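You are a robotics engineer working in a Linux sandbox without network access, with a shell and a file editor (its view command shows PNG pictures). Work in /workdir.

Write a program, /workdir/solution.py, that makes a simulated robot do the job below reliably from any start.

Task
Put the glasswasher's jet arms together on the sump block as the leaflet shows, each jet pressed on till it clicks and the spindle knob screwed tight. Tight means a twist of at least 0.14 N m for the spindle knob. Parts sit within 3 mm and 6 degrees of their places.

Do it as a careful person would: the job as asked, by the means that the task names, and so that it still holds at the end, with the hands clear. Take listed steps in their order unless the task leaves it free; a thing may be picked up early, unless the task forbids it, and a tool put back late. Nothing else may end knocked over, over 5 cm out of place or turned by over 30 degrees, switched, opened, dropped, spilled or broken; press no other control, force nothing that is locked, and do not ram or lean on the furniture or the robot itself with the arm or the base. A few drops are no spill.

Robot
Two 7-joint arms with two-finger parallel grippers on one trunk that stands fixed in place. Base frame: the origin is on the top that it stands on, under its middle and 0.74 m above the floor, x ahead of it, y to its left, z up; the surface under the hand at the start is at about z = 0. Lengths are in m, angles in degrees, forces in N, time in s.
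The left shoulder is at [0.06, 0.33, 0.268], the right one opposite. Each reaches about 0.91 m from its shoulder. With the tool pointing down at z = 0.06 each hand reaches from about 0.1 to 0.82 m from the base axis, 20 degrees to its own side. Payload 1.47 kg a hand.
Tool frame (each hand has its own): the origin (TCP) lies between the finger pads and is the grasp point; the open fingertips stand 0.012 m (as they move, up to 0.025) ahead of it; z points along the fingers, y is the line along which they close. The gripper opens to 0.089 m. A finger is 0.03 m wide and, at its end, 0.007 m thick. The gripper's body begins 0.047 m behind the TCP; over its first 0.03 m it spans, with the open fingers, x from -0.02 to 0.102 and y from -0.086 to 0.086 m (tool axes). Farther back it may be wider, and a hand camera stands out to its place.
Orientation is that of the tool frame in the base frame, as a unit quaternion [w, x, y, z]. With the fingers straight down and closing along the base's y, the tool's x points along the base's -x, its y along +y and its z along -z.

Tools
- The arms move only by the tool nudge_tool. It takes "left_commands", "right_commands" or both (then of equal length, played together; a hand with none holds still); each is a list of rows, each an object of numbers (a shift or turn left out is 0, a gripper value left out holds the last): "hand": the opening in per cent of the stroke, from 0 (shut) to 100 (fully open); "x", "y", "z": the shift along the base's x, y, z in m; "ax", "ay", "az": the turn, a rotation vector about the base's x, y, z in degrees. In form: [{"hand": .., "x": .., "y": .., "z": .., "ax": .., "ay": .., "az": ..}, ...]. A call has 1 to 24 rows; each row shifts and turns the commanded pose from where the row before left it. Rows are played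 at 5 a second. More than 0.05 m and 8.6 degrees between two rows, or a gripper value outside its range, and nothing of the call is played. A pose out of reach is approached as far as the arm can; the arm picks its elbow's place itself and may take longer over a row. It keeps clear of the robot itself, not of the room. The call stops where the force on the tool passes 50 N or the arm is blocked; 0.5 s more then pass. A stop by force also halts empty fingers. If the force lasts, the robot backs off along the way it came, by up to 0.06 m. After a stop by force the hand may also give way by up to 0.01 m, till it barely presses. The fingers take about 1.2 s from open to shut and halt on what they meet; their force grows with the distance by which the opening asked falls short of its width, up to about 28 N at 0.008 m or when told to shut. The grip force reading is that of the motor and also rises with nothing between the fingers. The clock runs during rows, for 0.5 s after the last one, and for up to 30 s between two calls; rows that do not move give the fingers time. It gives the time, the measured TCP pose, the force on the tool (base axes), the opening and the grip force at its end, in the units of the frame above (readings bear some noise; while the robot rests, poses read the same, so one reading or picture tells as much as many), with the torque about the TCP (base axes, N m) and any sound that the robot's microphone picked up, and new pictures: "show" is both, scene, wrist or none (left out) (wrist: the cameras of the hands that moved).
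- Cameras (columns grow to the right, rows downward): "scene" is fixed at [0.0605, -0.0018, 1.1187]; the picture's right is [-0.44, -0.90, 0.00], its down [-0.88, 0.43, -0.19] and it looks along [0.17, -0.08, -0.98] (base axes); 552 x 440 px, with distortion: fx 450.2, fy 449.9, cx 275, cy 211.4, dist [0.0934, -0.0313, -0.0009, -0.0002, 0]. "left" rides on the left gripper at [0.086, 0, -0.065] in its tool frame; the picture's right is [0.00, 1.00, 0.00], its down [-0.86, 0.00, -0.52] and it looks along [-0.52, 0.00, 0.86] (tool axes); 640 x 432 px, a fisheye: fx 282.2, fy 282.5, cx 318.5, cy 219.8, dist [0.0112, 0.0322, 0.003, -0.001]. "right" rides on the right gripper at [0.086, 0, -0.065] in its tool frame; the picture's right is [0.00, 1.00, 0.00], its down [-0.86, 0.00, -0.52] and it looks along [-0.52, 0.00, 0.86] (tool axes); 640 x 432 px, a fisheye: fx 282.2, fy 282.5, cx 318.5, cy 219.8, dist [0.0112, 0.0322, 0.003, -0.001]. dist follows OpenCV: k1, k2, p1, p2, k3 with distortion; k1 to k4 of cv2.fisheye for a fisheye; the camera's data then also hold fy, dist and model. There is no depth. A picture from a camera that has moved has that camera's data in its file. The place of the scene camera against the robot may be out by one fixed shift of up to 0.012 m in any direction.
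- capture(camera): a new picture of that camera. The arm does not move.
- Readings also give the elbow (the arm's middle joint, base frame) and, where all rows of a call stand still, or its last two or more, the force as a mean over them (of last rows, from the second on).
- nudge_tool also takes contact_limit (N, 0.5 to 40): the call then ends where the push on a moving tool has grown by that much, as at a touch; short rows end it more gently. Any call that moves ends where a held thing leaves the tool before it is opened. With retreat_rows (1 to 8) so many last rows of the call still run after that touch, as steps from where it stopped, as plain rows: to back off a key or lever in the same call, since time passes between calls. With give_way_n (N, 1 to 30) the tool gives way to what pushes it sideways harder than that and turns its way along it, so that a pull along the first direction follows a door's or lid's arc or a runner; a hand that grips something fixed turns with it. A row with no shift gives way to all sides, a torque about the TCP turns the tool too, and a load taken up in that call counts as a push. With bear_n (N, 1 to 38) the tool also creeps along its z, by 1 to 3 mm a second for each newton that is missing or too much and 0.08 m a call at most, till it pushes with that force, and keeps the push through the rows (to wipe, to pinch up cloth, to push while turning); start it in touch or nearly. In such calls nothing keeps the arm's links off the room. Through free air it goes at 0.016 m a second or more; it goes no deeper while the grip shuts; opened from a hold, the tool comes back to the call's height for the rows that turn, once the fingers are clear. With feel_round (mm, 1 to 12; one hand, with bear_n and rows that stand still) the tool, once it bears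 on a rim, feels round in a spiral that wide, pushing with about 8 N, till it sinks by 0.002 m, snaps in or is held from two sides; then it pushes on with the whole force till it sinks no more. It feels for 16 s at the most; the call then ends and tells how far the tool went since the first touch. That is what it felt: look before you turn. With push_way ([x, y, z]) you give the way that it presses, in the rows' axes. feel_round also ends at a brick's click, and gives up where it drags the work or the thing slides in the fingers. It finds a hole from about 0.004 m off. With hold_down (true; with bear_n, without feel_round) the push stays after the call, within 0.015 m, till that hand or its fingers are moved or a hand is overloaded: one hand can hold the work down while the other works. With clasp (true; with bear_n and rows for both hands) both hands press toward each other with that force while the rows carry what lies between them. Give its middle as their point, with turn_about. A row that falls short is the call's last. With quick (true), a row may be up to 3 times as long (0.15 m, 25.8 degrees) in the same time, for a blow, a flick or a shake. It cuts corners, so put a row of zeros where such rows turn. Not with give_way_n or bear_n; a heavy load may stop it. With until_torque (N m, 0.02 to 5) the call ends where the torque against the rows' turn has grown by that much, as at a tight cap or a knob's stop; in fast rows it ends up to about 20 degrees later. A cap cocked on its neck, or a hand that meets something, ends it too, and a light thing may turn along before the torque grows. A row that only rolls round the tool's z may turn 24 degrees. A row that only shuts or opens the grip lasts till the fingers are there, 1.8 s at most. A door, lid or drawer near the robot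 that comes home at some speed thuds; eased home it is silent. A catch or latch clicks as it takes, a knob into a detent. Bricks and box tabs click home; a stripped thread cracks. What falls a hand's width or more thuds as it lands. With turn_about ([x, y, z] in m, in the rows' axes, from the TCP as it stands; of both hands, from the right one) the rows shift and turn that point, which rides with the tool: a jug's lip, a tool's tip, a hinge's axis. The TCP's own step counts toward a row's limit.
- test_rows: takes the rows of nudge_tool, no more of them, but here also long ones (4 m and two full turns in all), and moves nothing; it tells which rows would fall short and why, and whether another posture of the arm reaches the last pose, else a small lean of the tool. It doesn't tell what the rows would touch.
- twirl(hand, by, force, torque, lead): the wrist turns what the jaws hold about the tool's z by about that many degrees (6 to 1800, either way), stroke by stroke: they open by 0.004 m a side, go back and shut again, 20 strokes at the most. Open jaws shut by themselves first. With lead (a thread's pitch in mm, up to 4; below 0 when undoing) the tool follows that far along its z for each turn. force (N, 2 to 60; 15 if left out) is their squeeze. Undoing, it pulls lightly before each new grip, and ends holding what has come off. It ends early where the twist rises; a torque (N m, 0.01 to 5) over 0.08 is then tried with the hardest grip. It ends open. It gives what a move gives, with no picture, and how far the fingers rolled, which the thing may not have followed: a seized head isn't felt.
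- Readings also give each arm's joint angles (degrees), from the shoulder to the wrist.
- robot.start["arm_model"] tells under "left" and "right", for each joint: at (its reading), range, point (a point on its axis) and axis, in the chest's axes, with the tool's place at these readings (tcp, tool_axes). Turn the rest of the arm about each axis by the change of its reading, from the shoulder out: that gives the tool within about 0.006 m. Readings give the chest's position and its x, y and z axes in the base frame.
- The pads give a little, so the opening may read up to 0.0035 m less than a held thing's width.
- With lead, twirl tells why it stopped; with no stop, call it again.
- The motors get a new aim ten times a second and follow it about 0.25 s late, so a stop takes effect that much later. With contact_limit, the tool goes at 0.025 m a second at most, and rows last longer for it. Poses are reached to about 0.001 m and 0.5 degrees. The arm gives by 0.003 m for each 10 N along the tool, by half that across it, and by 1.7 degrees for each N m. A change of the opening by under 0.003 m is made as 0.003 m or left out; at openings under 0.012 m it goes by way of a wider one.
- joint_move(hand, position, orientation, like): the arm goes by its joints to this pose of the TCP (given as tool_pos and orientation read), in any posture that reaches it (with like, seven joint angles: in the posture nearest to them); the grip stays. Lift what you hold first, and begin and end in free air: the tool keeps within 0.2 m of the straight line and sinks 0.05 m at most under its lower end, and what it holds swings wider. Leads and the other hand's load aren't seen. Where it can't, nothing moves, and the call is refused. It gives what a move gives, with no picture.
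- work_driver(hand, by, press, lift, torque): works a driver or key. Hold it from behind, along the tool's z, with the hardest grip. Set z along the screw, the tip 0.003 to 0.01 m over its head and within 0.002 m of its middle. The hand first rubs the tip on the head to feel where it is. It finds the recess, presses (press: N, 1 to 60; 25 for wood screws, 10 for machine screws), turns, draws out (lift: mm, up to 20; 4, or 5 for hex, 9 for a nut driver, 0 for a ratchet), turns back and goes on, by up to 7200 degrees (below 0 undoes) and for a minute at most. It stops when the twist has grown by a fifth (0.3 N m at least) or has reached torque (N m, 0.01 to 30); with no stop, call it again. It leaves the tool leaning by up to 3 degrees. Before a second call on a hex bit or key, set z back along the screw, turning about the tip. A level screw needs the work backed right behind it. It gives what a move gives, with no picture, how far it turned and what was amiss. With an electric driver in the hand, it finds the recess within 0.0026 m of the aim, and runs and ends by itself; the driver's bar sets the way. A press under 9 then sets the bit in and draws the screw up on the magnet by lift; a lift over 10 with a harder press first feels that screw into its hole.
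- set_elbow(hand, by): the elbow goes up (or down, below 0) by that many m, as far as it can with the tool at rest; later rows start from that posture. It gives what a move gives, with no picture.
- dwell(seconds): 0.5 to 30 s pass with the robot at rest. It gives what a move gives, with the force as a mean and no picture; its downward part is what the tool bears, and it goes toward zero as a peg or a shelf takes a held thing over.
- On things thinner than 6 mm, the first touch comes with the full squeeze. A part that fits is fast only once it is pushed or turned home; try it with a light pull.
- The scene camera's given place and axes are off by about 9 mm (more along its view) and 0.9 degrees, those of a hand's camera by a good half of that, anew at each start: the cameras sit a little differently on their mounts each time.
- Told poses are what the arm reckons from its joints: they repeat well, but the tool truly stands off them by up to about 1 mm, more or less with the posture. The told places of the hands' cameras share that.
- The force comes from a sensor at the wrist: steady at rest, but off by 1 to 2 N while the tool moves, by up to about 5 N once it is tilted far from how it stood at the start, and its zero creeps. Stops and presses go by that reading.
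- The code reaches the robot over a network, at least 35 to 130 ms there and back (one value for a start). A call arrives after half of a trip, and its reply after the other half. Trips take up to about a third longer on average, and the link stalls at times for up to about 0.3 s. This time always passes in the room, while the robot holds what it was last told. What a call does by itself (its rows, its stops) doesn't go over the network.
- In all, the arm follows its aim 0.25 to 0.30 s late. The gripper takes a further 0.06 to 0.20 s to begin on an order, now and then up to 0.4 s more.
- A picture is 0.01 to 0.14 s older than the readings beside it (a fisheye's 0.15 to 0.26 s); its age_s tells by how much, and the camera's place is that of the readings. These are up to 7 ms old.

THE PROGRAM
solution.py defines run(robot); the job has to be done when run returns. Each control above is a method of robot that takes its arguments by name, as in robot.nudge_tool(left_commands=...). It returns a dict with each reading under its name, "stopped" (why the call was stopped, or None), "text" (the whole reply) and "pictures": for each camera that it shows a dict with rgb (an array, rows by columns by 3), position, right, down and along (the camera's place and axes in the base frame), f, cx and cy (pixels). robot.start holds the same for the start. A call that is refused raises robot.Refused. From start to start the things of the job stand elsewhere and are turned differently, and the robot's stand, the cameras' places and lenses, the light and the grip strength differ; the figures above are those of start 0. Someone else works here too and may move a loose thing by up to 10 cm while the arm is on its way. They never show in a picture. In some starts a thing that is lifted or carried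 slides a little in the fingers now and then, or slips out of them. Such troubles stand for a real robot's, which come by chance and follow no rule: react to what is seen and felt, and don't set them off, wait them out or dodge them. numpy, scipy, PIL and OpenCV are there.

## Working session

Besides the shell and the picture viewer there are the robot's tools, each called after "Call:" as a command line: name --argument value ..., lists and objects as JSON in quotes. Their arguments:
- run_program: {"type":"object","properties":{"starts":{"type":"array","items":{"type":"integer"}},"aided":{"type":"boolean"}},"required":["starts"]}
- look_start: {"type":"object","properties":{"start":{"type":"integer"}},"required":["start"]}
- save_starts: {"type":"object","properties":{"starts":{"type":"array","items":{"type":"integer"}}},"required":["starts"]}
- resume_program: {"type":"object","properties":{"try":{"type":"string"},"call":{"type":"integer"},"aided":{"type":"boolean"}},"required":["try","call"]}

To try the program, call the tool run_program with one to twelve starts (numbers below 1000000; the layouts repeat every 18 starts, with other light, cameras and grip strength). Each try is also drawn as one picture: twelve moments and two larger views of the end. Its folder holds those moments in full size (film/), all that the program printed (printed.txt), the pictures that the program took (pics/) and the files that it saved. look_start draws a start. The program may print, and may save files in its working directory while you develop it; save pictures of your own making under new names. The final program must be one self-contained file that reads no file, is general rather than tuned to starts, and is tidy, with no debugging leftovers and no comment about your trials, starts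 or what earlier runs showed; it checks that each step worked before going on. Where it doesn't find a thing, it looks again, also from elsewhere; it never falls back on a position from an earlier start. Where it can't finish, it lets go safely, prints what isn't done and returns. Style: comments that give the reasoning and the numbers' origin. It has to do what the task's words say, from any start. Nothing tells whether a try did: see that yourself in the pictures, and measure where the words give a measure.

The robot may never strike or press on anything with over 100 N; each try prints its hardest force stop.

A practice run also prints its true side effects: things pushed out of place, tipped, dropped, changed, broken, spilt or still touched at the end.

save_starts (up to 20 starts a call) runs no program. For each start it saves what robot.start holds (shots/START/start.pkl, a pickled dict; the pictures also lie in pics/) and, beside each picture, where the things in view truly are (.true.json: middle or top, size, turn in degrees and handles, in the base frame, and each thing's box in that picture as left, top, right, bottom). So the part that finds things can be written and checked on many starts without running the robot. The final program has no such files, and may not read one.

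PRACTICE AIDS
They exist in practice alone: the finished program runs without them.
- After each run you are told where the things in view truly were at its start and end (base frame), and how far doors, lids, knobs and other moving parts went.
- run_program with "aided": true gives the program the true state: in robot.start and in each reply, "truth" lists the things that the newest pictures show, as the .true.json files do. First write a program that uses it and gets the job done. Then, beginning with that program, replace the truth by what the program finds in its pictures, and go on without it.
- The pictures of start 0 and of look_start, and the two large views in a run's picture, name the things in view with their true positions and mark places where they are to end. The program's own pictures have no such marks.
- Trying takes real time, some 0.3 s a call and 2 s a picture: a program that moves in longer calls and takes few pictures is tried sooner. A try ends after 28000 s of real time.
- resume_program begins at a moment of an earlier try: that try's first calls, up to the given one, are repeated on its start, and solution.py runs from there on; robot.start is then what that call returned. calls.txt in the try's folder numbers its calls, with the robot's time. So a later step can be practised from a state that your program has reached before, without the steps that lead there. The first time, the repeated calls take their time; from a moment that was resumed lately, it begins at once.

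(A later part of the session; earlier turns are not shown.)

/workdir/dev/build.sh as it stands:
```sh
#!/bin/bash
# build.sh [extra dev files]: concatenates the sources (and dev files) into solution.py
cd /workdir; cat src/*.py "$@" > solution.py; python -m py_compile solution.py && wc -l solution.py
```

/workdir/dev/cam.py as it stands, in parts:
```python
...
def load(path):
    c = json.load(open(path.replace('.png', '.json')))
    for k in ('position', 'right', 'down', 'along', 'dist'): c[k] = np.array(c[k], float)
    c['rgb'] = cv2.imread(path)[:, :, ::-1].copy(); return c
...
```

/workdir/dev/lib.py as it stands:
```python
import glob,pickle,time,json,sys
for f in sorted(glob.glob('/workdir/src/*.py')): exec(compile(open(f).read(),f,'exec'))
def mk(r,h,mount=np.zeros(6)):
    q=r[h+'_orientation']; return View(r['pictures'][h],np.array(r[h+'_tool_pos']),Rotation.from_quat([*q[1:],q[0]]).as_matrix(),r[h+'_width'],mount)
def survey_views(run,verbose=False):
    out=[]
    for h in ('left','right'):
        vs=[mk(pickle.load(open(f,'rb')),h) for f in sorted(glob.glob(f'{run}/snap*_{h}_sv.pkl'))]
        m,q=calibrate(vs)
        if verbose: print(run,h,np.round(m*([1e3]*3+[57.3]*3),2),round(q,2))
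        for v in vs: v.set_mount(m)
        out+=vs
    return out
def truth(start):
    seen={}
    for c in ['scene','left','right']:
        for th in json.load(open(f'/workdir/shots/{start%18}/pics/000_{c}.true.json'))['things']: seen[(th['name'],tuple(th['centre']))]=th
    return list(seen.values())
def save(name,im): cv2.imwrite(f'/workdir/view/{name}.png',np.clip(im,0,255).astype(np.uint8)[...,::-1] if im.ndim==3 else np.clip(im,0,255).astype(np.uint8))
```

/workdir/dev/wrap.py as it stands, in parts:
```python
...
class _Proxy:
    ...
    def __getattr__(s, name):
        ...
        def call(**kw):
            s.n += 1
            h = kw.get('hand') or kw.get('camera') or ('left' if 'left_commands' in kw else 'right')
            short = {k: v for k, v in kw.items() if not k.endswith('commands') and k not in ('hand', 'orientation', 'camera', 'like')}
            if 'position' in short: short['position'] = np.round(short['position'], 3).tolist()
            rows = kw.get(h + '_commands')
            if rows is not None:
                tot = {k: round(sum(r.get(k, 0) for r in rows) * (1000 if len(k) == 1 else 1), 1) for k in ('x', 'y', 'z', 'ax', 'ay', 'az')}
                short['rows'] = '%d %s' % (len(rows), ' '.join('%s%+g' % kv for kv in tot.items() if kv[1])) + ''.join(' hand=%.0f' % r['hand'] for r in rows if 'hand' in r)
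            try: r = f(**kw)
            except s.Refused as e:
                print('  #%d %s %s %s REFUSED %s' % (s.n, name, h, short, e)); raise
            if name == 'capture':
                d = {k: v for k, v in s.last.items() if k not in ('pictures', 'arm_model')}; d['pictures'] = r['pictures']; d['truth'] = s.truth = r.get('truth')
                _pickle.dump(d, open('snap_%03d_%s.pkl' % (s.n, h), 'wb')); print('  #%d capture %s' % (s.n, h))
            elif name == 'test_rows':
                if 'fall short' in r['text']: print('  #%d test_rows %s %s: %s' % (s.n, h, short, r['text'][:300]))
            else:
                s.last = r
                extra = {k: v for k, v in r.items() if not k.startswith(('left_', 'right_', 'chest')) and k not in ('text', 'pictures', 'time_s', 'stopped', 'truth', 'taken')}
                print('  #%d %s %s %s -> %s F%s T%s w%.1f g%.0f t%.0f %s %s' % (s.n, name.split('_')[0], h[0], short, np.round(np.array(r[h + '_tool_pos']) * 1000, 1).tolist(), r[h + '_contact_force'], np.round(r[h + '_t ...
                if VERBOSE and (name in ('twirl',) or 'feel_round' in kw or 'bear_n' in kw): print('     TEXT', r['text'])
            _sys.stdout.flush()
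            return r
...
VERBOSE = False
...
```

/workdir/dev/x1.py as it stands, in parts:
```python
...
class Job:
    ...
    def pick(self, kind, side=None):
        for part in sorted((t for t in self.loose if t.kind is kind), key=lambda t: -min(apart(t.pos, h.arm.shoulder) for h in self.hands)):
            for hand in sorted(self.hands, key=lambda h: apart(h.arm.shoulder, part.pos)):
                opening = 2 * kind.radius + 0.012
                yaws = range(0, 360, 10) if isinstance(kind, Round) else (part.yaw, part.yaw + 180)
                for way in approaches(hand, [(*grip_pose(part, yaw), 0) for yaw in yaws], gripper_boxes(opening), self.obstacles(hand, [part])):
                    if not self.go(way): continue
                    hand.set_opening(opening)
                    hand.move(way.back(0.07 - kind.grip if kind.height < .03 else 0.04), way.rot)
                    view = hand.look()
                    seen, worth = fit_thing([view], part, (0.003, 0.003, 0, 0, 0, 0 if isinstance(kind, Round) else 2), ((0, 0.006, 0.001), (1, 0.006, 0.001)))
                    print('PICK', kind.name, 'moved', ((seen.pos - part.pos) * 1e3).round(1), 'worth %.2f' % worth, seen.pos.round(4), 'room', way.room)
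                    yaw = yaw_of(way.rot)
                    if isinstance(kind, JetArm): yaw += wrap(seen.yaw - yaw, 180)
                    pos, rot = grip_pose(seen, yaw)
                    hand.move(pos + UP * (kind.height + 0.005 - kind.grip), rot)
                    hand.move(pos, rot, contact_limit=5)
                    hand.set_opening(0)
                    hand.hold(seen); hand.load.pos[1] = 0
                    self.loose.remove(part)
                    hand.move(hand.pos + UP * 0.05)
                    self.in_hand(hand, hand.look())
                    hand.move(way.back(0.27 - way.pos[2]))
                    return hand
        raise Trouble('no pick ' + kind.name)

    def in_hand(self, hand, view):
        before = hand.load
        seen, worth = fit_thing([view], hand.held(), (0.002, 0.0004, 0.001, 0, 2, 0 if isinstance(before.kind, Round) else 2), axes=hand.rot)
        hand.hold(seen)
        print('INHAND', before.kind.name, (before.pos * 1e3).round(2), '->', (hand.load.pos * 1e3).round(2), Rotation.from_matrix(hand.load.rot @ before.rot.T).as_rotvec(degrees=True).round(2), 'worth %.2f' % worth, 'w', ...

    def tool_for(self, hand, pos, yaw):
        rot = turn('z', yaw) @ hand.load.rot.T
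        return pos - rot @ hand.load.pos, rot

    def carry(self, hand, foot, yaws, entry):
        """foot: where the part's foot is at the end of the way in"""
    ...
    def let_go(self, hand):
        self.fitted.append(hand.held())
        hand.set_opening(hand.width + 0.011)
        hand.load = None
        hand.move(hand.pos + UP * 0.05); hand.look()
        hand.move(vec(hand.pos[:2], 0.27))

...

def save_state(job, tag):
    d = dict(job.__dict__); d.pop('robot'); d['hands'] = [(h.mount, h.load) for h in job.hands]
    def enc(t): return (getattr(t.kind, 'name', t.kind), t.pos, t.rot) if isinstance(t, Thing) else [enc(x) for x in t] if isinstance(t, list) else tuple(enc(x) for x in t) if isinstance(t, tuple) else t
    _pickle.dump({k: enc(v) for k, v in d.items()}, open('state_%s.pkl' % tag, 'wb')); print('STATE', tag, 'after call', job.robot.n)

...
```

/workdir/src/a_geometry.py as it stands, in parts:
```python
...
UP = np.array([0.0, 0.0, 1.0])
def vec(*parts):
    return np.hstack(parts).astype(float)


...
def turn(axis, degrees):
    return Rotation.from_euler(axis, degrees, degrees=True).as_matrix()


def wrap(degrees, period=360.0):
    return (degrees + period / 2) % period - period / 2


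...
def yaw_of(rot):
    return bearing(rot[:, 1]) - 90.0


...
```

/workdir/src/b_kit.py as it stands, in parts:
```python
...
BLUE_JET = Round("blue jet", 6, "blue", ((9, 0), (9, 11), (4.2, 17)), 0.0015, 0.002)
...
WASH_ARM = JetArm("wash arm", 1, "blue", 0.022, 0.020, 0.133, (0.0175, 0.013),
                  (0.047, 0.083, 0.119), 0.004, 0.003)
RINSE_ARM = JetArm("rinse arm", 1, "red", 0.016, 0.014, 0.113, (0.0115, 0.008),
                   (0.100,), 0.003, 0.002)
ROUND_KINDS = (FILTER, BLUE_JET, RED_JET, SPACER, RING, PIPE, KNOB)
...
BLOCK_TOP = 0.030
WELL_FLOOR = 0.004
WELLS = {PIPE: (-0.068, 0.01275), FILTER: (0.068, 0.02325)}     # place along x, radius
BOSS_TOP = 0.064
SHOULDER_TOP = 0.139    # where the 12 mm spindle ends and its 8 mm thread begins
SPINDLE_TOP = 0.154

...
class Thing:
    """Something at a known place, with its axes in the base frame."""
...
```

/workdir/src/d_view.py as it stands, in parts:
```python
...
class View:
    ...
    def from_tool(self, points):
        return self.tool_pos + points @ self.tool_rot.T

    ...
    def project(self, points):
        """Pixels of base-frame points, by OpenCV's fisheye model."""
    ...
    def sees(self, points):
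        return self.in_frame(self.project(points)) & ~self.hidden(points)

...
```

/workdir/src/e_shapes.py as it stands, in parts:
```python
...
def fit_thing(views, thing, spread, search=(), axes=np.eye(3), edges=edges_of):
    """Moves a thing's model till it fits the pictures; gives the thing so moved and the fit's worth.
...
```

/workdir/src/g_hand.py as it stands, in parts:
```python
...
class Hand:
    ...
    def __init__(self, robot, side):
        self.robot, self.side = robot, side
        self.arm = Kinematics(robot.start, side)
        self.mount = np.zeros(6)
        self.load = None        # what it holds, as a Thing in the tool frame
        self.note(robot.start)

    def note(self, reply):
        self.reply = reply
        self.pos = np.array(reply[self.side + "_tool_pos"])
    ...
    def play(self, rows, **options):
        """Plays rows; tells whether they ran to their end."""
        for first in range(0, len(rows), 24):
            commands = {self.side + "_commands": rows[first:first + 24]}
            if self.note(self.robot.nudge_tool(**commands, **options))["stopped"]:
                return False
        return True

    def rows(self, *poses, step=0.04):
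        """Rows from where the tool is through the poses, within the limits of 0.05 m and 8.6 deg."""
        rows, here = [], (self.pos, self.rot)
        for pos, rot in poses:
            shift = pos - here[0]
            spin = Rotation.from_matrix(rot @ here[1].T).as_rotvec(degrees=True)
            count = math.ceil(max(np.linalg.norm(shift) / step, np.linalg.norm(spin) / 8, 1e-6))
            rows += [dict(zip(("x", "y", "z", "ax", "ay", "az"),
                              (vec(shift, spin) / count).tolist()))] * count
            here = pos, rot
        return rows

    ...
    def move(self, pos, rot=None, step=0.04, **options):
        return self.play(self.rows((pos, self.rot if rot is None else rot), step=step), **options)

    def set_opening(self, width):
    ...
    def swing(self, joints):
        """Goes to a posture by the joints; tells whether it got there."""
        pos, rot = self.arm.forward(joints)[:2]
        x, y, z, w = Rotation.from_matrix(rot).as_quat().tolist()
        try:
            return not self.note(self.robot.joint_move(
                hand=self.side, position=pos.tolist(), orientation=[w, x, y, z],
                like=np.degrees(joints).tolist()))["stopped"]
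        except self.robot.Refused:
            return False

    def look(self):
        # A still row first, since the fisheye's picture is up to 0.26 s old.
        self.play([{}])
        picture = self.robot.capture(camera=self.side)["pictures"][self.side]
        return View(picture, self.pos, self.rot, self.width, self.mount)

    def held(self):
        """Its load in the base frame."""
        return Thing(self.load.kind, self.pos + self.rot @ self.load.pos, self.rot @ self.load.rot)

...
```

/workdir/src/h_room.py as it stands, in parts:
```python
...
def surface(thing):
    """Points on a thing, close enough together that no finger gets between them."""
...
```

View /workdir/runs/007_start0/film.png

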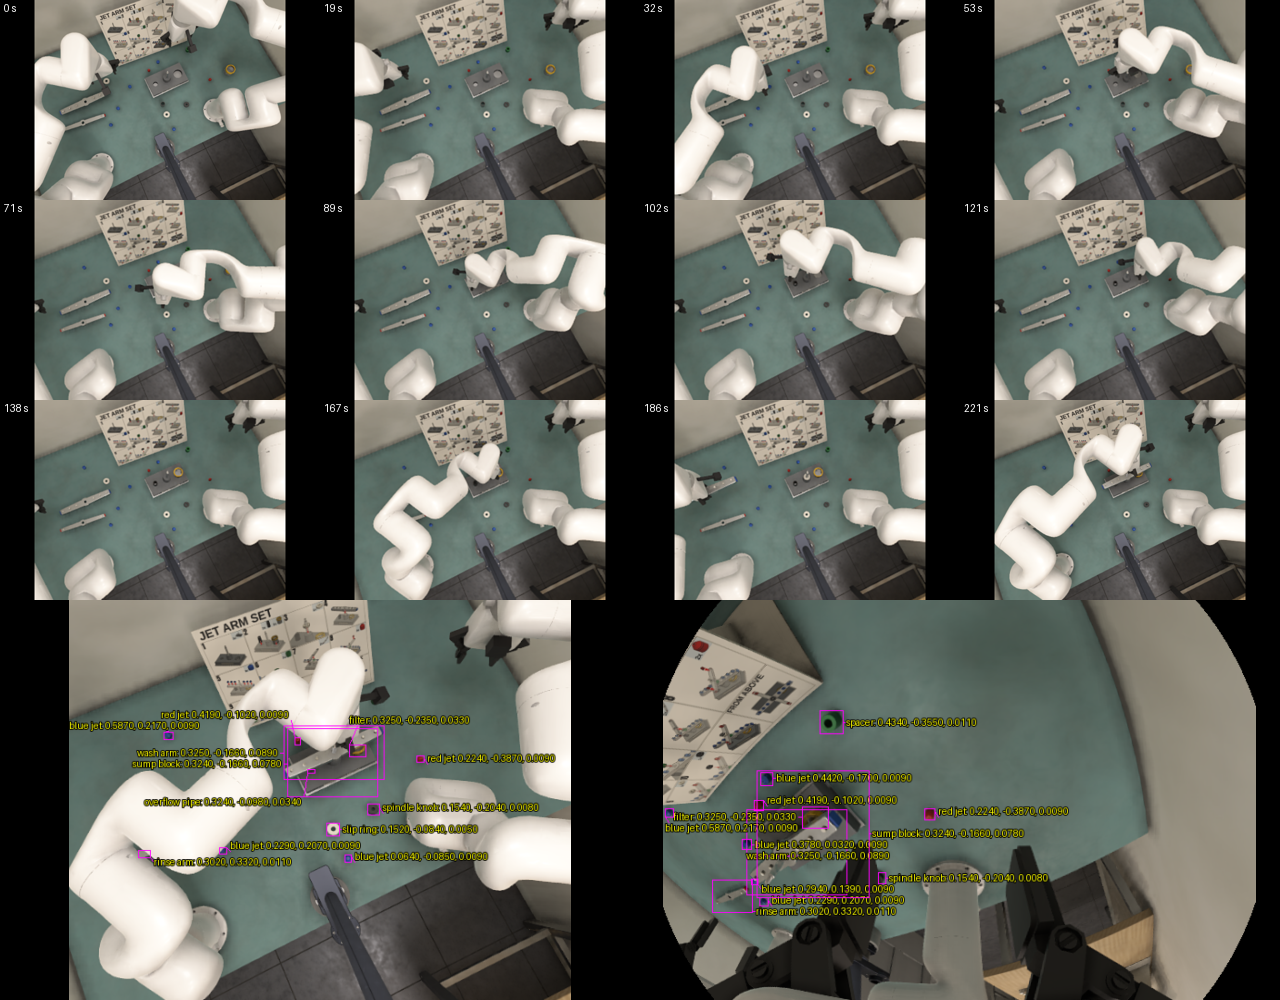

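```bash
cd /workdir; cat >> dev/lib.py <<'E'
import re
def mounts(run):
    out={}
    for l in open(run+'/log.txt'):
        m=re.match(r'mount (\w+) \[(.*)\]',l)
        if m: out[m[1]]=np.array(m[2].split(),float)/([1e3]*3+[57.3]*3)
    return out
def snap(run,n,mrun=None):
    f=glob.glob(f'{run}/snap_{n:03d}_*.pkl')[0]; h='left' if 'left' in f.split('/')[-1] else 'right'
    r=pickle.load(open(f,'rb')); v=mk(r,h,mounts(mrun or run)[h]); v.truth=r.get('truth'); v.raw=r['pictures'][h]['rgb']; return v
def crop(v,at,size=90,zoom=4,things=(),gain=1.5,edges=None):
    u,w=v.project(np.array(at,float)).astype(int); pad=cv2.copyMakeBorder(v.raw,300,300,300,300,cv2.BORDER_CONSTANT)
    sx,sy=(size,size) if np.isscalar(size) else size
    im=pad[w+300-sy:w+300+sy,u+300-sx:u+300+sx].astype(np.float32)
    im=(255*np.clip(im*gain/255,0,1)**0.8).astype(np.uint8); im=cv2.resize(im,None,fx=zoom,fy=zoom,interpolation=cv2.INTER_CUBIC)
    for t in things:
        e=t.carry((edges or edges_of)(t,v))[:,0]; e=e[v.sees(e)]
        for p in v.project(e): cv2.circle(im,(int(((p[0]-u+sx+0.5)*zoom-0.5)*4),int(((p[1]-w+sy+0.5)*zoom-0.5)*4)),4,(255,0,255),-1,cv2.LINE_AA,2)
    return im
E
python - <<'E'
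exec(open('dev/lib.py').read())
R='runs/007_start0'
ims=[]
for n,at in ((58,(.325,-.1,.045)),(87,(.325,-.235,.045)),(117,(.325,-.167,.15)),(127,(.325,-.167,.11)),(146,(.325,-.167,.15)),(156,(.325,-.167,.11))):
    ims.append(crop(snap(R,n),at,110,2))
save('a',np.vstack([np.hstack(ims[:3]),np.hstack(ims[3:])]))
E
```

```text
(no output)
```

View /workdir/view/a.png

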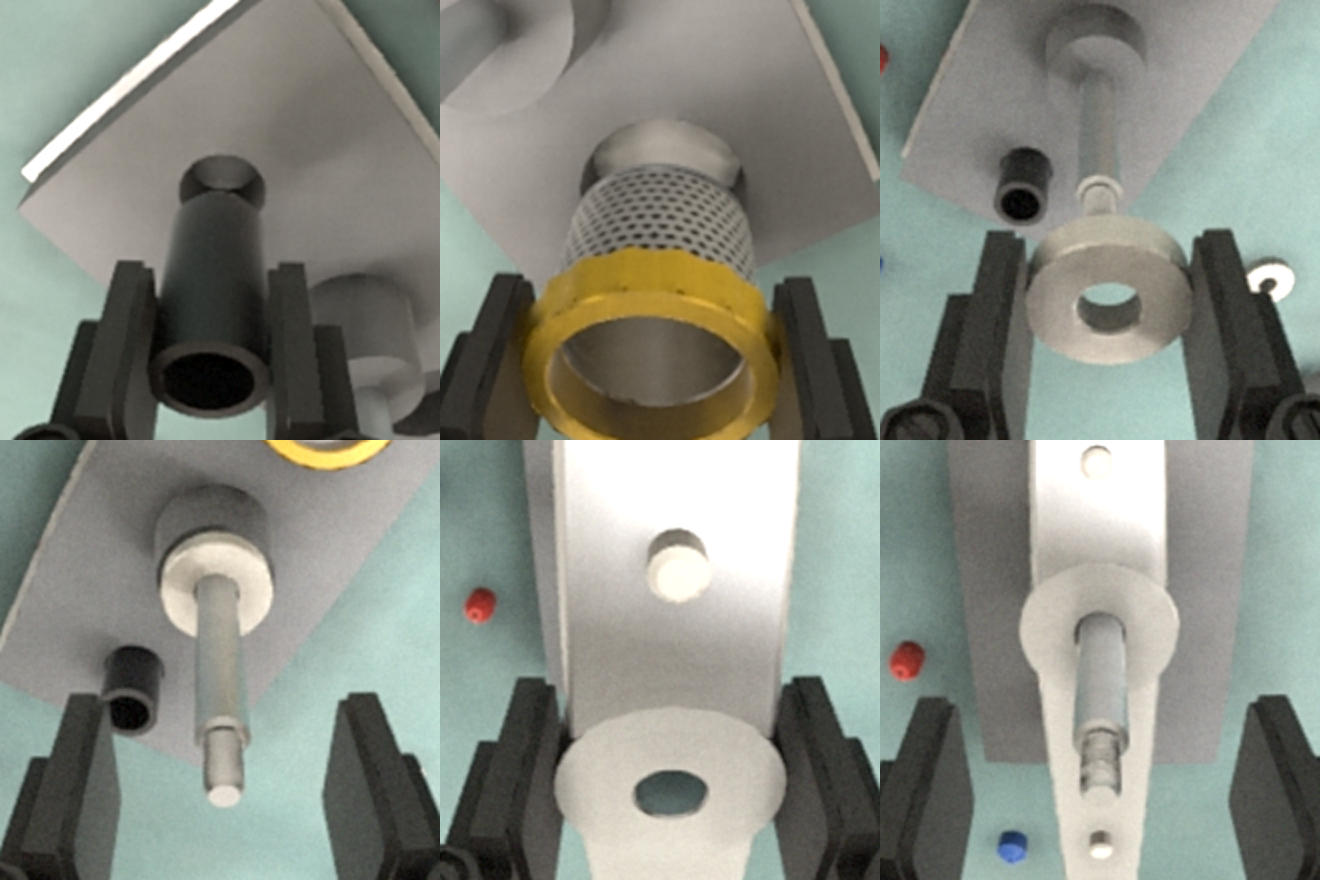

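```bash
cd /workdir; python - <<'E'
s=open('src/g_hand.py').read()
s=s.replace('''        self.note(robot.start)

''','''        self.note(robot.start)
        self.aim = self.pos, self.rot       # the commanded pose, to which rows are added

''')
s=s.replace('''            if self.note(self.robot.nudge_tool(**commands, **options))["stopped"]:
                return False
        return True
''','''            stopped = self.note(self.robot.nudge_tool(**commands, **options))["stopped"]
            if stopped or "bear_n" in options:
                self.aim = self.pos, self.rot
                return not stopped
        return True
''')
s=s.replace('''        """Rows from where the tool is through the poses, within the limits of 0.05 m and 8.6 deg."""
        rows, here = [], (self.pos, self.rot)''','''        """Rows in straight lines through the poses, within the limits of 0.05 m and 8.6 degrees."""
        rows, here = [], self.aim''')
s=s.replace('''        return self.play(self.rows((pos, self.rot if rot is None else rot), step=step), **options)
''','''        pose = pos, self.aim[1] if rot is None else rot
        rows = self.rows(pose, step=step)
        self.aim = pose
        return self.play(rows, **options)

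    def lift(self, rise, **options):
        return self.move(self.aim[0] + rise * UP, **options)
''')
s=s.replace('''        try:
            return not self.note(self.robot.joint_move(
                hand=self.side, position=pos.tolist(), orientation=[w, x, y, z],
                like=np.degrees(joints).tolist()))["stopped"]
        except self.robot.Refused:
            return False
''','''        try:
            stopped = self.note(self.robot.joint_move(
                hand=self.side, position=pos.tolist(), orientation=[w, x, y, z],
                like=np.degrees(joints).tolist()))["stopped"]
        except self.robot.Refused:
            return False
        self.aim = (self.pos, self.rot) if stopped else (pos, rot)
        return not stopped
''')
open('src/g_hand.py','w').write(s)
s=open('src/b_kit.py').read()
s=s.replace('WELL_FLOOR = 0.004','WELL_FLOOR = 0.008').replace('BOSS_TOP = 0.064','BOSS_TOP = 0.066').replace('SPINDLE_TOP = 0.154','SPINDLE_TOP = 0.156').replace('SHOULDER_TOP = 0.139','SHOULDER_TOP = 0.140')
open('src/b_kit.py','w').write(s)
s=open('dev/wrap.py').read()
s=s.replace("if not k.startswith(('left_', 'right_', 'chest'))","if not k.startswith(('left_', 'right_', 'chest', 'left joints', 'right joints'))")
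s=s.replace("r['stopped'] or '', extra or ''))","(r['stopped'] or '').split('; the commanded')[0].replace('the force on the tool changed by as much as was asked', 'TOUCH').replace('stopped in row', 'row').replace(' (left hand)', '').replace(' (right hand)', ''), extra or ''))")
s=s.replace("print('     TEXT', r['text'])","print('     TEXT', [l for l in r['text'].split('\\n') if not l.startswith(('left_', 'right_', 'chest', 'time_s', 'left joints', 'right joints'))])")
s+='''

def _enc(t):
    if isinstance(t, Thing): return ('THING', getattr(t.kind, 'name', t.kind), t.pos, t.rot)
    if isinstance(t, (Round, JetArm)): return ('KIND', t.name)
    if isinstance(t, (list, tuple)): return type(t)(_enc(x) for x in t)
    if isinstance(t, dict): return {k: _enc(v) for k, v in t.items()}
    return t
def _dec(t):
    K = {k.name: k for k in ROUND_KINDS + (WASH_ARM, RINSE_ARM)}
    if isinstance(t, tuple) and len(t) == 4 and isinstance(t[0], str) and t[0] == 'THING': return Thing(K.get(t[1], t[1]), t[2], t[3])
    if isinstance(t, tuple) and len(t) == 3 and isinstance(t[0], str): return Thing(K.get(t[0], t[0]), t[1], t[2])
    if isinstance(t, tuple) and len(t) == 2 and isinstance(t[0], str) and t[0] == 'KIND': return K[t[1]]
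    if isinstance(t, (list, tuple)): return type(t)(_dec(x) for x in t)
    if isinstance(t, dict): return {k: _dec(v) for k, v in t.items()}
    return t
def save_state(job, tag):
    d = dict(job.__dict__); d.pop('robot', None); d['hands'] = [(h.mount, h.load) for h in job.hands]
    _pickle.dump(_enc(d), open('state_%s.pkl' % tag, 'wb')); print('STATE', tag, 'after call', job.hands[0].robot.n)
def load_state(job, blob):
    d = _dec(_pickle.loads(blob))
    for h, (m, l) in zip(job.hands, d.pop('hands')):
        h.mount, h.load = m, l; print('mount', h.side, np.round(m * ([1e3] * 3 + [57.3] * 3), 2))
    job.__dict__.update(d)
'''
open('dev/wrap.py','w').write(s)
s=open('dev/x1.py').read()
s=s[:s.index('def save_state')]
s=s.replace("hand.move(hand.pos + UP * 0.05)","hand.lift(0.05)").replace("hand.move(vec(hand.pos[:2], 0.27))","hand.lift(0.27 - hand.pos[2])")
open('dev/x1.py','w').write(s)
E
cat > dev/blob.py <<'E'
# blob.py RUN TAG: writes dev/_blob.py with that state and the arm model
import sys,pickle,re
run,tag=sys.argv[1:3]; s=int(re.search(r'start(\d+)',run)[1])
st=pickle.load(open(f'/workdir/shots/{s%18}/start.pkl','rb'))
open('/workdir/dev/_blob.py','w').write('BLOB = %r\nARM_MODEL = %r\n'%(open(f'/workdir/runs/{run}/state_{tag}.pkl','rb').read(),st['arm_model']))
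print([l for l in open(f'/workdir/runs/{run}/log.txt') if l.startswith('STATE '+tag+' ')])
E
cat > dev/x2.py <<'E'
def jet(job, kind, arm_i, x, mode):
    hand = job.pick(kind)
    arm = job.fitted[arm_i]
    seat = lambda: job.fitted[arm_i].carry(vec(x, 0, arm.kind.height))
    poses = [(*job.tool_for(hand, seat(), 0), 0)]
    yaws = [arm.yaw + a + (hand.held().yaw - yaw_of(hand.rot)) for a in (0, 180)]
    job.carry(hand, seat(), yaws, seat()[2] + 0.007)
    view = hand.look(); job.in_hand(hand, view)
    view.held = np.array(surface(hand.load)[:, :3].min(0)), np.array(surface(hand.load)[:, :3].max(0))
    new, worth = fit_thing([view], arm, (0.002, 0.002, 0.0005, 0.5, 0.5, 3), ((5, 6, 0.5),), axes=arm.rot)
    print('ARM', ((new.pos - arm.pos) * 1e3).round(2), new.pos.round(4), Rotation.from_matrix(new.rot).as_euler('ZYX', degrees=True).round(2), 'worth %.2f' % worth)
    job.fitted[arm_i] = new
    yaw = hand.held().yaw
    hand.move(*job.tool_for(hand, seat() + UP * 0.012, yaw)); hand.look()
    hand.move(*job.tool_for(hand, seat() - UP * 0.006, yaw), contact_limit=4)
    print('FOOT', ((hand.held().pos - seat()) * 1e3).round(2)); hand.look()
    if mode == 'steps':
        for i in range(22):
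            if not hand.lift(-0.001): break
            if 'click' in hand.reply['text'] or hand.force[2] > 42: break
    else:
        hand.play([{}] * 10, **mode)
    print('FOOT', ((hand.held().pos - seat()) * 1e3).round(2)); job.in_hand(hand, hand.look())
    job.let_go(hand)

def run(robot):
    global VERBOSE; VERBOSE = True
    robot.start.setdefault('arm_model', ARM_MODEL)
    job = Job(robot); load_state(job, BLOB)
    job.fitted[2].pos[2] = 0.066; job.fitted[3].pos[2] = 0.075; job.fitted[3].rot = turn('z', job.fitted[3].yaw)
    jet(job, BLUE_JET, 3, 0.047, 'steps')
    jet(job, BLUE_JET, 3, -0.119, 'steps')
    save_state(job, 'j2')
E
python dev/blob.py 007_start0 wash; dev/build.sh dev/_blob.py dev/x1.py dev/x2.py dev/wrap.py; tail -3 runs/007_start0/calls.txt
```

```text
['STATE wash after call 157\n']
1202 solution.py
155 219.6 s nudge_tool
156 219.7 s capture
157 220.9 s nudge_tool
```

Call:
resume_program --try "007_start0" --call 157 --aided true

```text
start 0: the program ran to its end; ended at 315 s after 106 calls; force stops 0; side effects: none; picture: runs/008_start0/film.png
truly, at the start (base frame, m): filter middle [0.221, -0.498, 0.025], turned -133.0 degrees; overflow pipe middle [0.207, -0.087, 0.026], turned 68.0 degrees; slip ring middle [0.463, 0.136, 0.005], turned -168.0 degrees; slip ring middle [0.152, -0.084, 0.005], turned -115.0 degrees; wash arm middle [0.399, 0.279, 0.014], turned -90.0 degrees; spacer middle [0.434, -0.355, 0.011], turned 149.0 degrees; rinse arm middle [0.302, 0.332, 0.011], turned -96.0 degrees; blue jet middle [0.442, -0.17, 0.009], turned 25.0 degrees; blue jet middle [0.378, 0.032, 0.009], turned 113.0 degrees; blue jet middle [0.294, 0.139, 0.009], turned 133.0 degrees; blue jet middle [0.229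, 0.207, 0.009], turned 94.0 degrees; blue jet middle [0.064, -0.085, 0.009], turned -17.0 degrees; blue jet middle [0.587, 0.217, 0.009], turned 114.0 degrees; red jet middle [0.419, -0.102, 0.009], turned 79.0 degrees; red jet middle [0.224, -0.387, 0.009], turned -75.0 degrees; spindle knob middle [0.154, -0.204, 0.008], turned 27.0 degrees
truly, at the end (base frame, m): filter middle [0.325, -0.235, 0.033], turned -21.0 degrees; slip ring middle [0.152, -0.084, 0.005], turned -115.0 degrees; wash arm middle [0.325, -0.166, 0.089], turned -96.0 degrees; spacer middle [0.434, -0.355, 0.011], turned 149.0 degrees; rinse arm middle [0.302, 0.332, 0.011], turned -96.0 degrees; blue jet middle [0.442, -0.17, 0.009], turned 25.0 degrees; blue jet middle [0.312, -0.291, 0.107], turned 112.0 degrees; blue jet middle [0.294, 0.139, 0.009], turned 133.0 degrees; blue jet middle [0.229, 0.207, 0.009], turned 94.0 degrees; blue jet middle [0.064, -0.085, 0.009], turned -17.0 degrees; blue jet middle [0.328, -0.15, 0.104], turned -37.0 degrees; red jet middle [0.419, -0.102, 0.009], turned 79.0 degrees; red jet middle [0.224, -0.387, 0.009], turned -75.0 degrees; spindle knob middle [0.154, -0.204, 0.008], turned 27.0 degrees; sump block middle [0.324, -0.166, 0.078], turned -90.0 degrees; jet arm leaflet middle [0.597, -0.175, 0.133], turned -94.0 degrees
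```

```bash
cd /workdir; cut -c1-230 runs/008_start0/log.txt | sed -n '3,200p' | grep -v "rows': '1 '" | sed 's/nudge l //; s/{.rows.: //'
```

```text
  #1 joint l {'position': [0.586, 0.216, 0.29]} -> [585.7, 214.2, 290.1] F[-0.4, 0.1, 0.4] T[-0.01, -0.06, -0.01] w55.7 g0 t224  
  #3 '1  hand=34'} -> [585.7, 216.9, 290.3] F[-0.3, 0.1, 0.3] T[0.0, -0.05, -0.01] w29.6 g0 t226  
  #4 '5 z-194.7'} -> [586.3, 215.9, 95.7] F[-0.1, 0.3, 0.6] T[-0.05, -0.01, 0.0] w29.6 g0 t227  
  #6 capture left
PICK blue jet moved [1.2 1.4 0. ] worth 0.90 [0.587  0.2177 0.    ] room 0.05
  #7 '2 x+1.2 y+1.4 z-48'} -> [587.2, 217.9, 47.5] F[-0.1, 0.0, 0.6] T[0.0, -0.02, -0.01] w29.6 g0 t229  
  #8 {'contact_limit': 5, 'rows': '1 z-20'} -> [587.0, 217.8, 27.4] F[-0.3, 0.2, 0.6] T[-0.03, -0.05, 0.0] w29.6 g0 t231  
  #9 '1  hand=0'} -> [587.0, 217.8, 27.4] F[0.0, 0.3, 0.6] T[-0.03, 0.01, 0.0] w18.0 g28 t232  
  #10 '2 z+50'} -> [586.7, 217.9, 76.9] F[-0.2, 0.3, 0.4] T[-0.04, -0.02, -0.01] w18.0 g28 t233  
  #12 capture left
INHAND blue jet [-0.1  0.  27.4] -> [-0.43 -0.   27.33] [ 0.   -1.71 -0.  ] worth 0.68 w 0.018
  #13 '5 x-1.2 y-1.4 z+192.7'} -> [585.5, 216.4, 270.0] F[-0.2, 0.1, -0.2] T[-0.01, -0.02, -0.01] w18.0 g27 t235  
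  #14 joint l {'position': [0.325, -0.113, 0.29]} -> [325.0, -112.8, 290.1] F[-0.1, 0.3, 0.5] T[-0.04, -0.01, -0.01] w18.0 g28 t237  
  #16 '4 x+0.3 y-4.8 z-140.7'} -> [325.9, -117.7, 150.0] F[-0.1, 0.3, 0.4] T[-0.03, -0.01, -0.01] w18.0 g28 t239  
  #18 capture left
INHAND blue jet [-0.43 -0.   27.33] -> [-2.03  0.05 29.82] [ 0.    2.76 -0.  ] worth 0.68 w 0.018
ARM [ 0.68 -0.39 -1.32] [ 0.3259 -0.1663  0.0737] [ 9.035e+01 -7.100e-01 -8.000e-02] worth 0.68
  #19 '1 x-0.1 y-4.5 z-13.3 ax+2.8 az+0.1'} -> [326.3, -121.9, 135.8] F[0.2, 0.4, 0.2] T[-0.03, 0.01, 0.0] w18.0 g28 t241  
  #21 capture left
  #22 {'contact_limit': 4, 'rows': '1 z-18'} -> [325.6, -121.9, 127.2] F[0.0, 0.1, 1.1] T[-0.05, 0.0, -0.01] w17.7 g27 t243 row 1: TOUCH {'stopped in row 1 (left hand)': "the force on the tool changed by as much as was ask
FOOT [0.15 0.16 3.16]
  #24 capture left
  #25 '1 z-1'} -> [325.7, -121.7, 126.8] F[-0.1, 0.6, 2.1] T[0.01, -0.02, 0.0] w17.7 g28 t245  
  #26 '1 z-1'} -> [325.8, -121.7, 126.7] F[-0.1, 0.9, 2.8] T[0.0, -0.01, -0.01] w17.7 g28 t246  
  #27 '1 z-1'} -> [326.1, -121.7, 126.6] F[-0.2, 1.4, 4.3] T[0.03, -0.03, -0.01] w17.7 g28 t246  
  #28 '1 z-1'} -> [326.6, -121.8, 126.5] F[-0.5, 4.0, 6.9] T[0.1, -0.04, 0.0] w17.7 g28 t247  
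  #29 '1 z-1'} -> [326.8, -121.8, 126.6] F[-0.1, 3.9, 8.0] T[0.09, -0.05, 0.0] w17.7 g28 t248  
  #30 '1 z-1'} -> [327.0, -121.8, 126.6] F[-0.5, 4.7, 9.9] T[0.1, -0.07, 0.0] w17.7 g28 t249  
  #31 '1 z-1'} -> [327.2, -122.3, 126.1] F[-0.6, 4.1, 10.3] T[0.11, -0.06, 0.0] w17.7 g28 t250  
  #32 '1 z-1'} -> [327.3, -122.6, 125.7] F[-0.1, 2.9, 11.1] T[0.06, -0.06, 0.0] w17.7 g28 t250  
  #33 '1 z-1'} -> [327.2, -122.9, 125.3] F[0.0, 2.7, 10.8] T[0.06, -0.05, 0.0] w17.7 g28 t251  
  #34 '1 z-1'} -> [326.8, -124.0, 123.9] F[-0.2, 2.0, 11.4] T[0.08, -0.07, 0.0] w17.7 g28 t252  
  #35 '1 z-1'} -> [327.0, -124.0, 123.8] F[-0.2, 2.0, 11.8] T[0.1, -0.03, 0.0] w17.7 g28 t253  
  #36 '1 z-1'} -> [327.1, -124.5, 122.8] F[-0.4, 0.8, 11.2] T[0.08, -0.07, 0.0] w17.7 g28 t254  
  #37 '1 z-1'} -> [327.3, -124.6, 122.7] F[-0.6, 1.2, 12.7] T[0.1, 0.0, 0.0] w17.7 g28 t254  
  #38 '1 z-1'} -> [327.4, -124.8, 122.3] F[0.1, 0.8, 13.4] T[0.05, -0.04, -0.01] w17.7 g28 t255  
  #39 '1 z-1'} -> [327.6, -124.8, 122.1] F[-0.4, 1.5, 15.2] T[0.1, -0.08, 0.0] w17.7 g28 t256  
  #40 '1 z-1'} -> [327.7, -124.8, 122.1] F[-0.9, 2.7, 17.6] T[0.12, 0.02, -0.04] w17.7 g28 t257  
  #41 '1 z-1'} -> [327.8, -124.8, 122.1] F[-1.7, 3.8, 19.6] T[0.12, 0.02, -0.07] w17.7 g28 t258  
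  #42 '1 z-1'} -> [328.0, -124.8, 122.0] F[-2.0, 4.7, 21.4] T[0.13, 0.07, -0.08] w17.7 g28 t259  
  #43 '1 z-1'} -> [328.1, -124.9, 122.0] F[-1.7, 4.8, 21.1] T[0.09, 0.08, -0.08] w17.7 g28 t260  
  #44 '1 z-1'} -> [328.1, -124.8, 122.0] F[-0.9, 4.3, 22.1] T[0.1, 0.07, -0.05] w17.7 g28 t260  
  #45 '1 z-1'} -> [328.2, -124.9, 121.8] F[-1.3, 5.1, 23.7] T[0.09, 0.05, -0.06] w17.7 g28 t261  
  #46 '1 z-1'} -> [328.5, -125.0, 121.7] F[-1.6, 5.7, 25.5] T[0.11, 0.07, -0.07] w17.7 g28 t262  
FOOT [ 3.3  -3.28 -2.37]
  #48 capture left
INHAND blue jet [-2.03  0.05 29.82] -> [-0.24 -0.32 29.47] [ 0.    2.08 -0.  ] worth 0.25 w 0.0177
  #49 '1  hand=32'} -> [328.1, -125.0, 122.0] F[-0.1, 0.2, 0.1] T[-0.03, -0.01, -0.01] w28.4 g0 t265  
  #50 '2 z+50'} -> [325.4, -121.9, 155.4] F[0.0, 0.2, 0.0] T[-0.01, -0.01, -0.01] w28.4 g0 t266  
  #52 capture left
  #53 '3 z+114.9'} -> [325.7, -121.8, 270.0] F[-0.3, 0.3, -0.1] T[-0.03, -0.03, -0.02] w28.4 g0 t268  
  #54 joint l {'position': [0.379, 0.033, 0.29]} -> [378.4, 32.2, 289.6] F[0.0, 0.1, 0.3] T[-0.01, 0.0, -0.01] w28.4 g0 t270  
  #56 '1  hand=34'} -> [378.9, 33.1, 289.4] F[-0.1, 0.2, 0.0] T[-0.02, -0.01, -0.01] w28.4 g0 t272  
  #57 '5 z-194.7'} -> [378.2, 33.4, 95.6] F[0.0, -0.2, 0.7] T[0.03, -0.01, -0.01] w28.4 g0 t274  
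  #59 capture left
PICK blue jet moved [0.1 0.  0. ] worth 0.79 [0.3789 0.0329 0.    ] room 0.014117247827167395
  #60 '2 x+0.1 z-48'} -> [378.5, 33.4, 47.3] F[-0.3, 0.2, 0.2] T[-0.02, -0.03, -0.01] w28.4 g0 t275  
  #61 {'contact_limit': 5, 'rows': '1 z-20'} -> [379.3, 33.0, 27.5] F[-0.1, 0.1, 0.5] T[-0.01, -0.01, -0.01] w28.4 g0 t277  
  #62 '1  hand=0'} -> [379.3, 33.0, 27.5] F[-0.1, 0.0, 0.7] T[0.02, -0.02, -0.01] w18.0 g28 t278  
  #63 '2 z+50'} -> [378.9, 33.5, 77.5] F[0.0, 0.4, 0.6] T[-0.05, 0.0, -0.01] w18.0 g28 t279  
  #65 capture left
INHAND blue jet [-0.03  0.   27.5 ] -> [-1.760e+00  3.000e-02  3.041e+01] [-0.  2. -0.] worth 0.69 w 0.018
  #66 '5 x-0.1 z+192.7'} -> [378.6, 34.1, 269.8] F[0.0, 0.1, 0.2] T[0.01, 0.02, -0.01] w18.0 g28 t282  
  #67 joint l {'position': [0.326, -0.292, 0.22]} -> [326.1, -291.6, 220.0] F[-0.4, 0.2, 0.5] T[-0.02, -0.05, -0.01] w18.0 g28 t284  
  #69 '2 x+0.1 y+2.4 z-70.4'} -> [326.4, -289.4, 149.3] F[-0.1, 0.2, 0.1] T[-0.02, -0.01, -0.01] w18.0 g28 t286  
  #71 capture left
INHAND blue jet [-1.760e+00  3.000e-02  3.041e+01] -> [-1.96  0.05 30.46] [ 0.   -0.72 -0.  ] worth 0.64 w 0.018
ARM [ 0.29 -3.63  2.6 ] [ 0.3262 -0.1699  0.0763] [ 8.52e+01 -3.00e-02 -5.70e-01] worth 0.64
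  #72 '1 x-10.5 y-1.8 z-10.9 ax-0.7 az+0.3'} -> [315.6, -291.2, 138.2] F[-0.2, -0.1, 0.2] T[0.01, -0.03, -0.01] w18.0 g28 t288  
  #74 capture left
  #75 {'contact_limit': 4, 'rows': '1 z-18'} -> [316.3, -291.0, 122.5] F[-0.4, 1.1, 3.4] T[0.01, -0.05, -0.01] w18.0 g28 t290  
FOOT [ 0.4   0.17 -4.14]
  #77 capture left
  #78 '1 z-1'} -> [317.0, -291.0, 122.2] F[-0.4, 1.5, 4.9] T[0.06, -0.02, -0.01] w18.0 g28 t292  
  #79 '1 z-1'} -> [317.0, -291.0, 122.2] F[-0.3, 0.8, 4.9] T[0.05, -0.05, -0.01] w18.0 g28 t292  
  #80 '1 z-1'} -> [316.9, -291.0, 122.1] F[-0.2, 1.3, 5.8] T[0.05, -0.03, -0.01] w18.0 g28 t293  
  #81 '1 z-1'} -> [317.0, -291.0, 122.0] F[-0.3, 1.8, 7.1] T[0.08, -0.04, -0.01] w18.0 g28 t294  
  #82 '1 z-1'} -> [317.3, -291.1, 121.8] F[-0.3, 2.6, 8.5] T[0.08, -0.02, -0.01] w18.0 g28 t295  
  #83 '1 z-1'} -> [317.7, -291.7, 121.1] F[-0.2, 2.2, 9.1] T[0.09, 0.01, -0.01] w18.0 g28 t296  
  #84 '1 z-1'} -> [317.4, -291.7, 121.0] F[-0.1, 2.1, 9.5] T[0.1, -0.01, -0.01] w18.0 g28 t296  
  #85 '1 z-1'} -> [317.8, -291.8, 120.8] F[-0.2, 3.1, 10.8] T[0.06, -0.03, -0.02] w18.0 g28 t297  
  #86 '1 z-1'} -> [317.9, -291.8, 120.7] F[-0.2, 3.5, 11.8] T[0.1, 0.0, -0.02] w18.0 g28 t298  
  #87 '1 z-1'} -> [318.2, -292.0, 120.6] F[-0.2, 3.3, 13.0] T[0.11, 0.0, -0.02] w18.0 g28 t299  
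  #88 '1 z-1'} -> [318.1, -292.8, 119.5] F[-0.1, 2.6, 12.7] T[0.05, 0.01, -0.02] w18.0 g28 t300  
  #89 '1 z-1'} -> [318.0, -293.2, 118.9] F[0.0, 1.4, 13.0] T[0.05, -0.01, -0.01] w18.0 g28 t300  
  #90 '1 z-1'} -> [317.6, -293.2, 118.8] F[-0.2, 1.3, 12.8] T[0.05, 0.01, -0.01] w18.0 g28 t301  
  #91 '1 z-1'} -> [317.4, -294.0, 117.2] F[0.4, -0.8, 12.6] T[0.07, 0.06, 0.0] w18.0 g28 t302  
  #92 '1 z-1'} -> [317.4, -294.0, 116.8] F[0.5, 0.0, 13.0] T[0.04, 0.07, -0.01] w18.0 g28 t303  
  #93 '1 z-1'} -> [317.6, -294.6, 115.8] F[-0.3, 0.8, 13.5] T[0.09, 0.04, -0.01] w18.0 g28 t304  
  #94 '1 z-1'} -> [317.4, -294.6, 115.5] F[-0.1, -1.0, 13.9] T[0.01, 0.04, -0.01] w18.0 g28 t305  
  #95 '1 z-1'} -> [317.3, -294.6, 115.3] F[0.0, -0.6, 15.2] T[0.05, 0.05, -0.01] w18.0 g28 t306  
  #96 '1 z-1'} -> [317.1, -294.5, 115.2] F[-0.2, 0.1, 16.7] T[0.07, 0.05, 0.0] w18.0 g28 t306  
  #97 '1 z-1'} -> [317.1, -294.5, 115.2] F[-0.2, 0.1, 16.4] T[0.03, 0.02, 0.0] w18.0 g28 t307  
  #98 '1 z-1'} -> [317.4, -294.5, 115.1] F[-0.4, 0.8, 17.7] T[0.06, 0.02, 0.01] w18.0 g28 t308  
  #99 '1 z-1'} -> [318.0, -294.6, 114.8] F[-0.3, 1.6, 19.0] T[0.04, 0.03, 0.01] w18.0 g28 t309  
FOOT [  2.31  -3.91 -11.87]
  #101 capture left
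INHAND blue jet [-1.96  0.05 30.46] -> [ 4.310e+00 -1.000e-02  2.353e+01] [ 0.   -0.95  0.  ] worth 0.49 w 0.018
  #102 '1  hand=33'} -> [318.4, -294.5, 116.8] F[0.0, 0.3, 0.5] T[-0.01, 0.0, -0.01] w28.7 g0 t312  
  #103 '2 z+50'} -> [315.4, -290.4, 147.5] F[-0.3, 0.3, 0.0] T[-0.03, -0.04, -0.01] w28.7 g0 t313  
  #105 capture left
  #106 '4 z+121.4'} -> [315.4, -289.6, 269.7] F[0.0, 0.1, 0.5] T[0.0, 0.0, -0.01] w28.7 g0 t315  
STATE j2 after call 106
cpu 1
```

```bash
cd /workdir; python - <<'E'
exec(open('dev/lib.py').read())
R='runs/008_start0'
ims=[]
for n in (12,18,21,24,48,52,71,74,77,101,105,59):
    v=snap(R,n); ims.append(crop(v,v.from_tool(vec(0,0,0.03 if n not in (52,105,59) else 0.06 if n!=59 else .085)),55,3))
save('a',np.vstack([np.hstack(ims[:4]),np.hstack(ims[4:8]),np.hstack(ims[8:])]))
E
```

```text
(no output)
```

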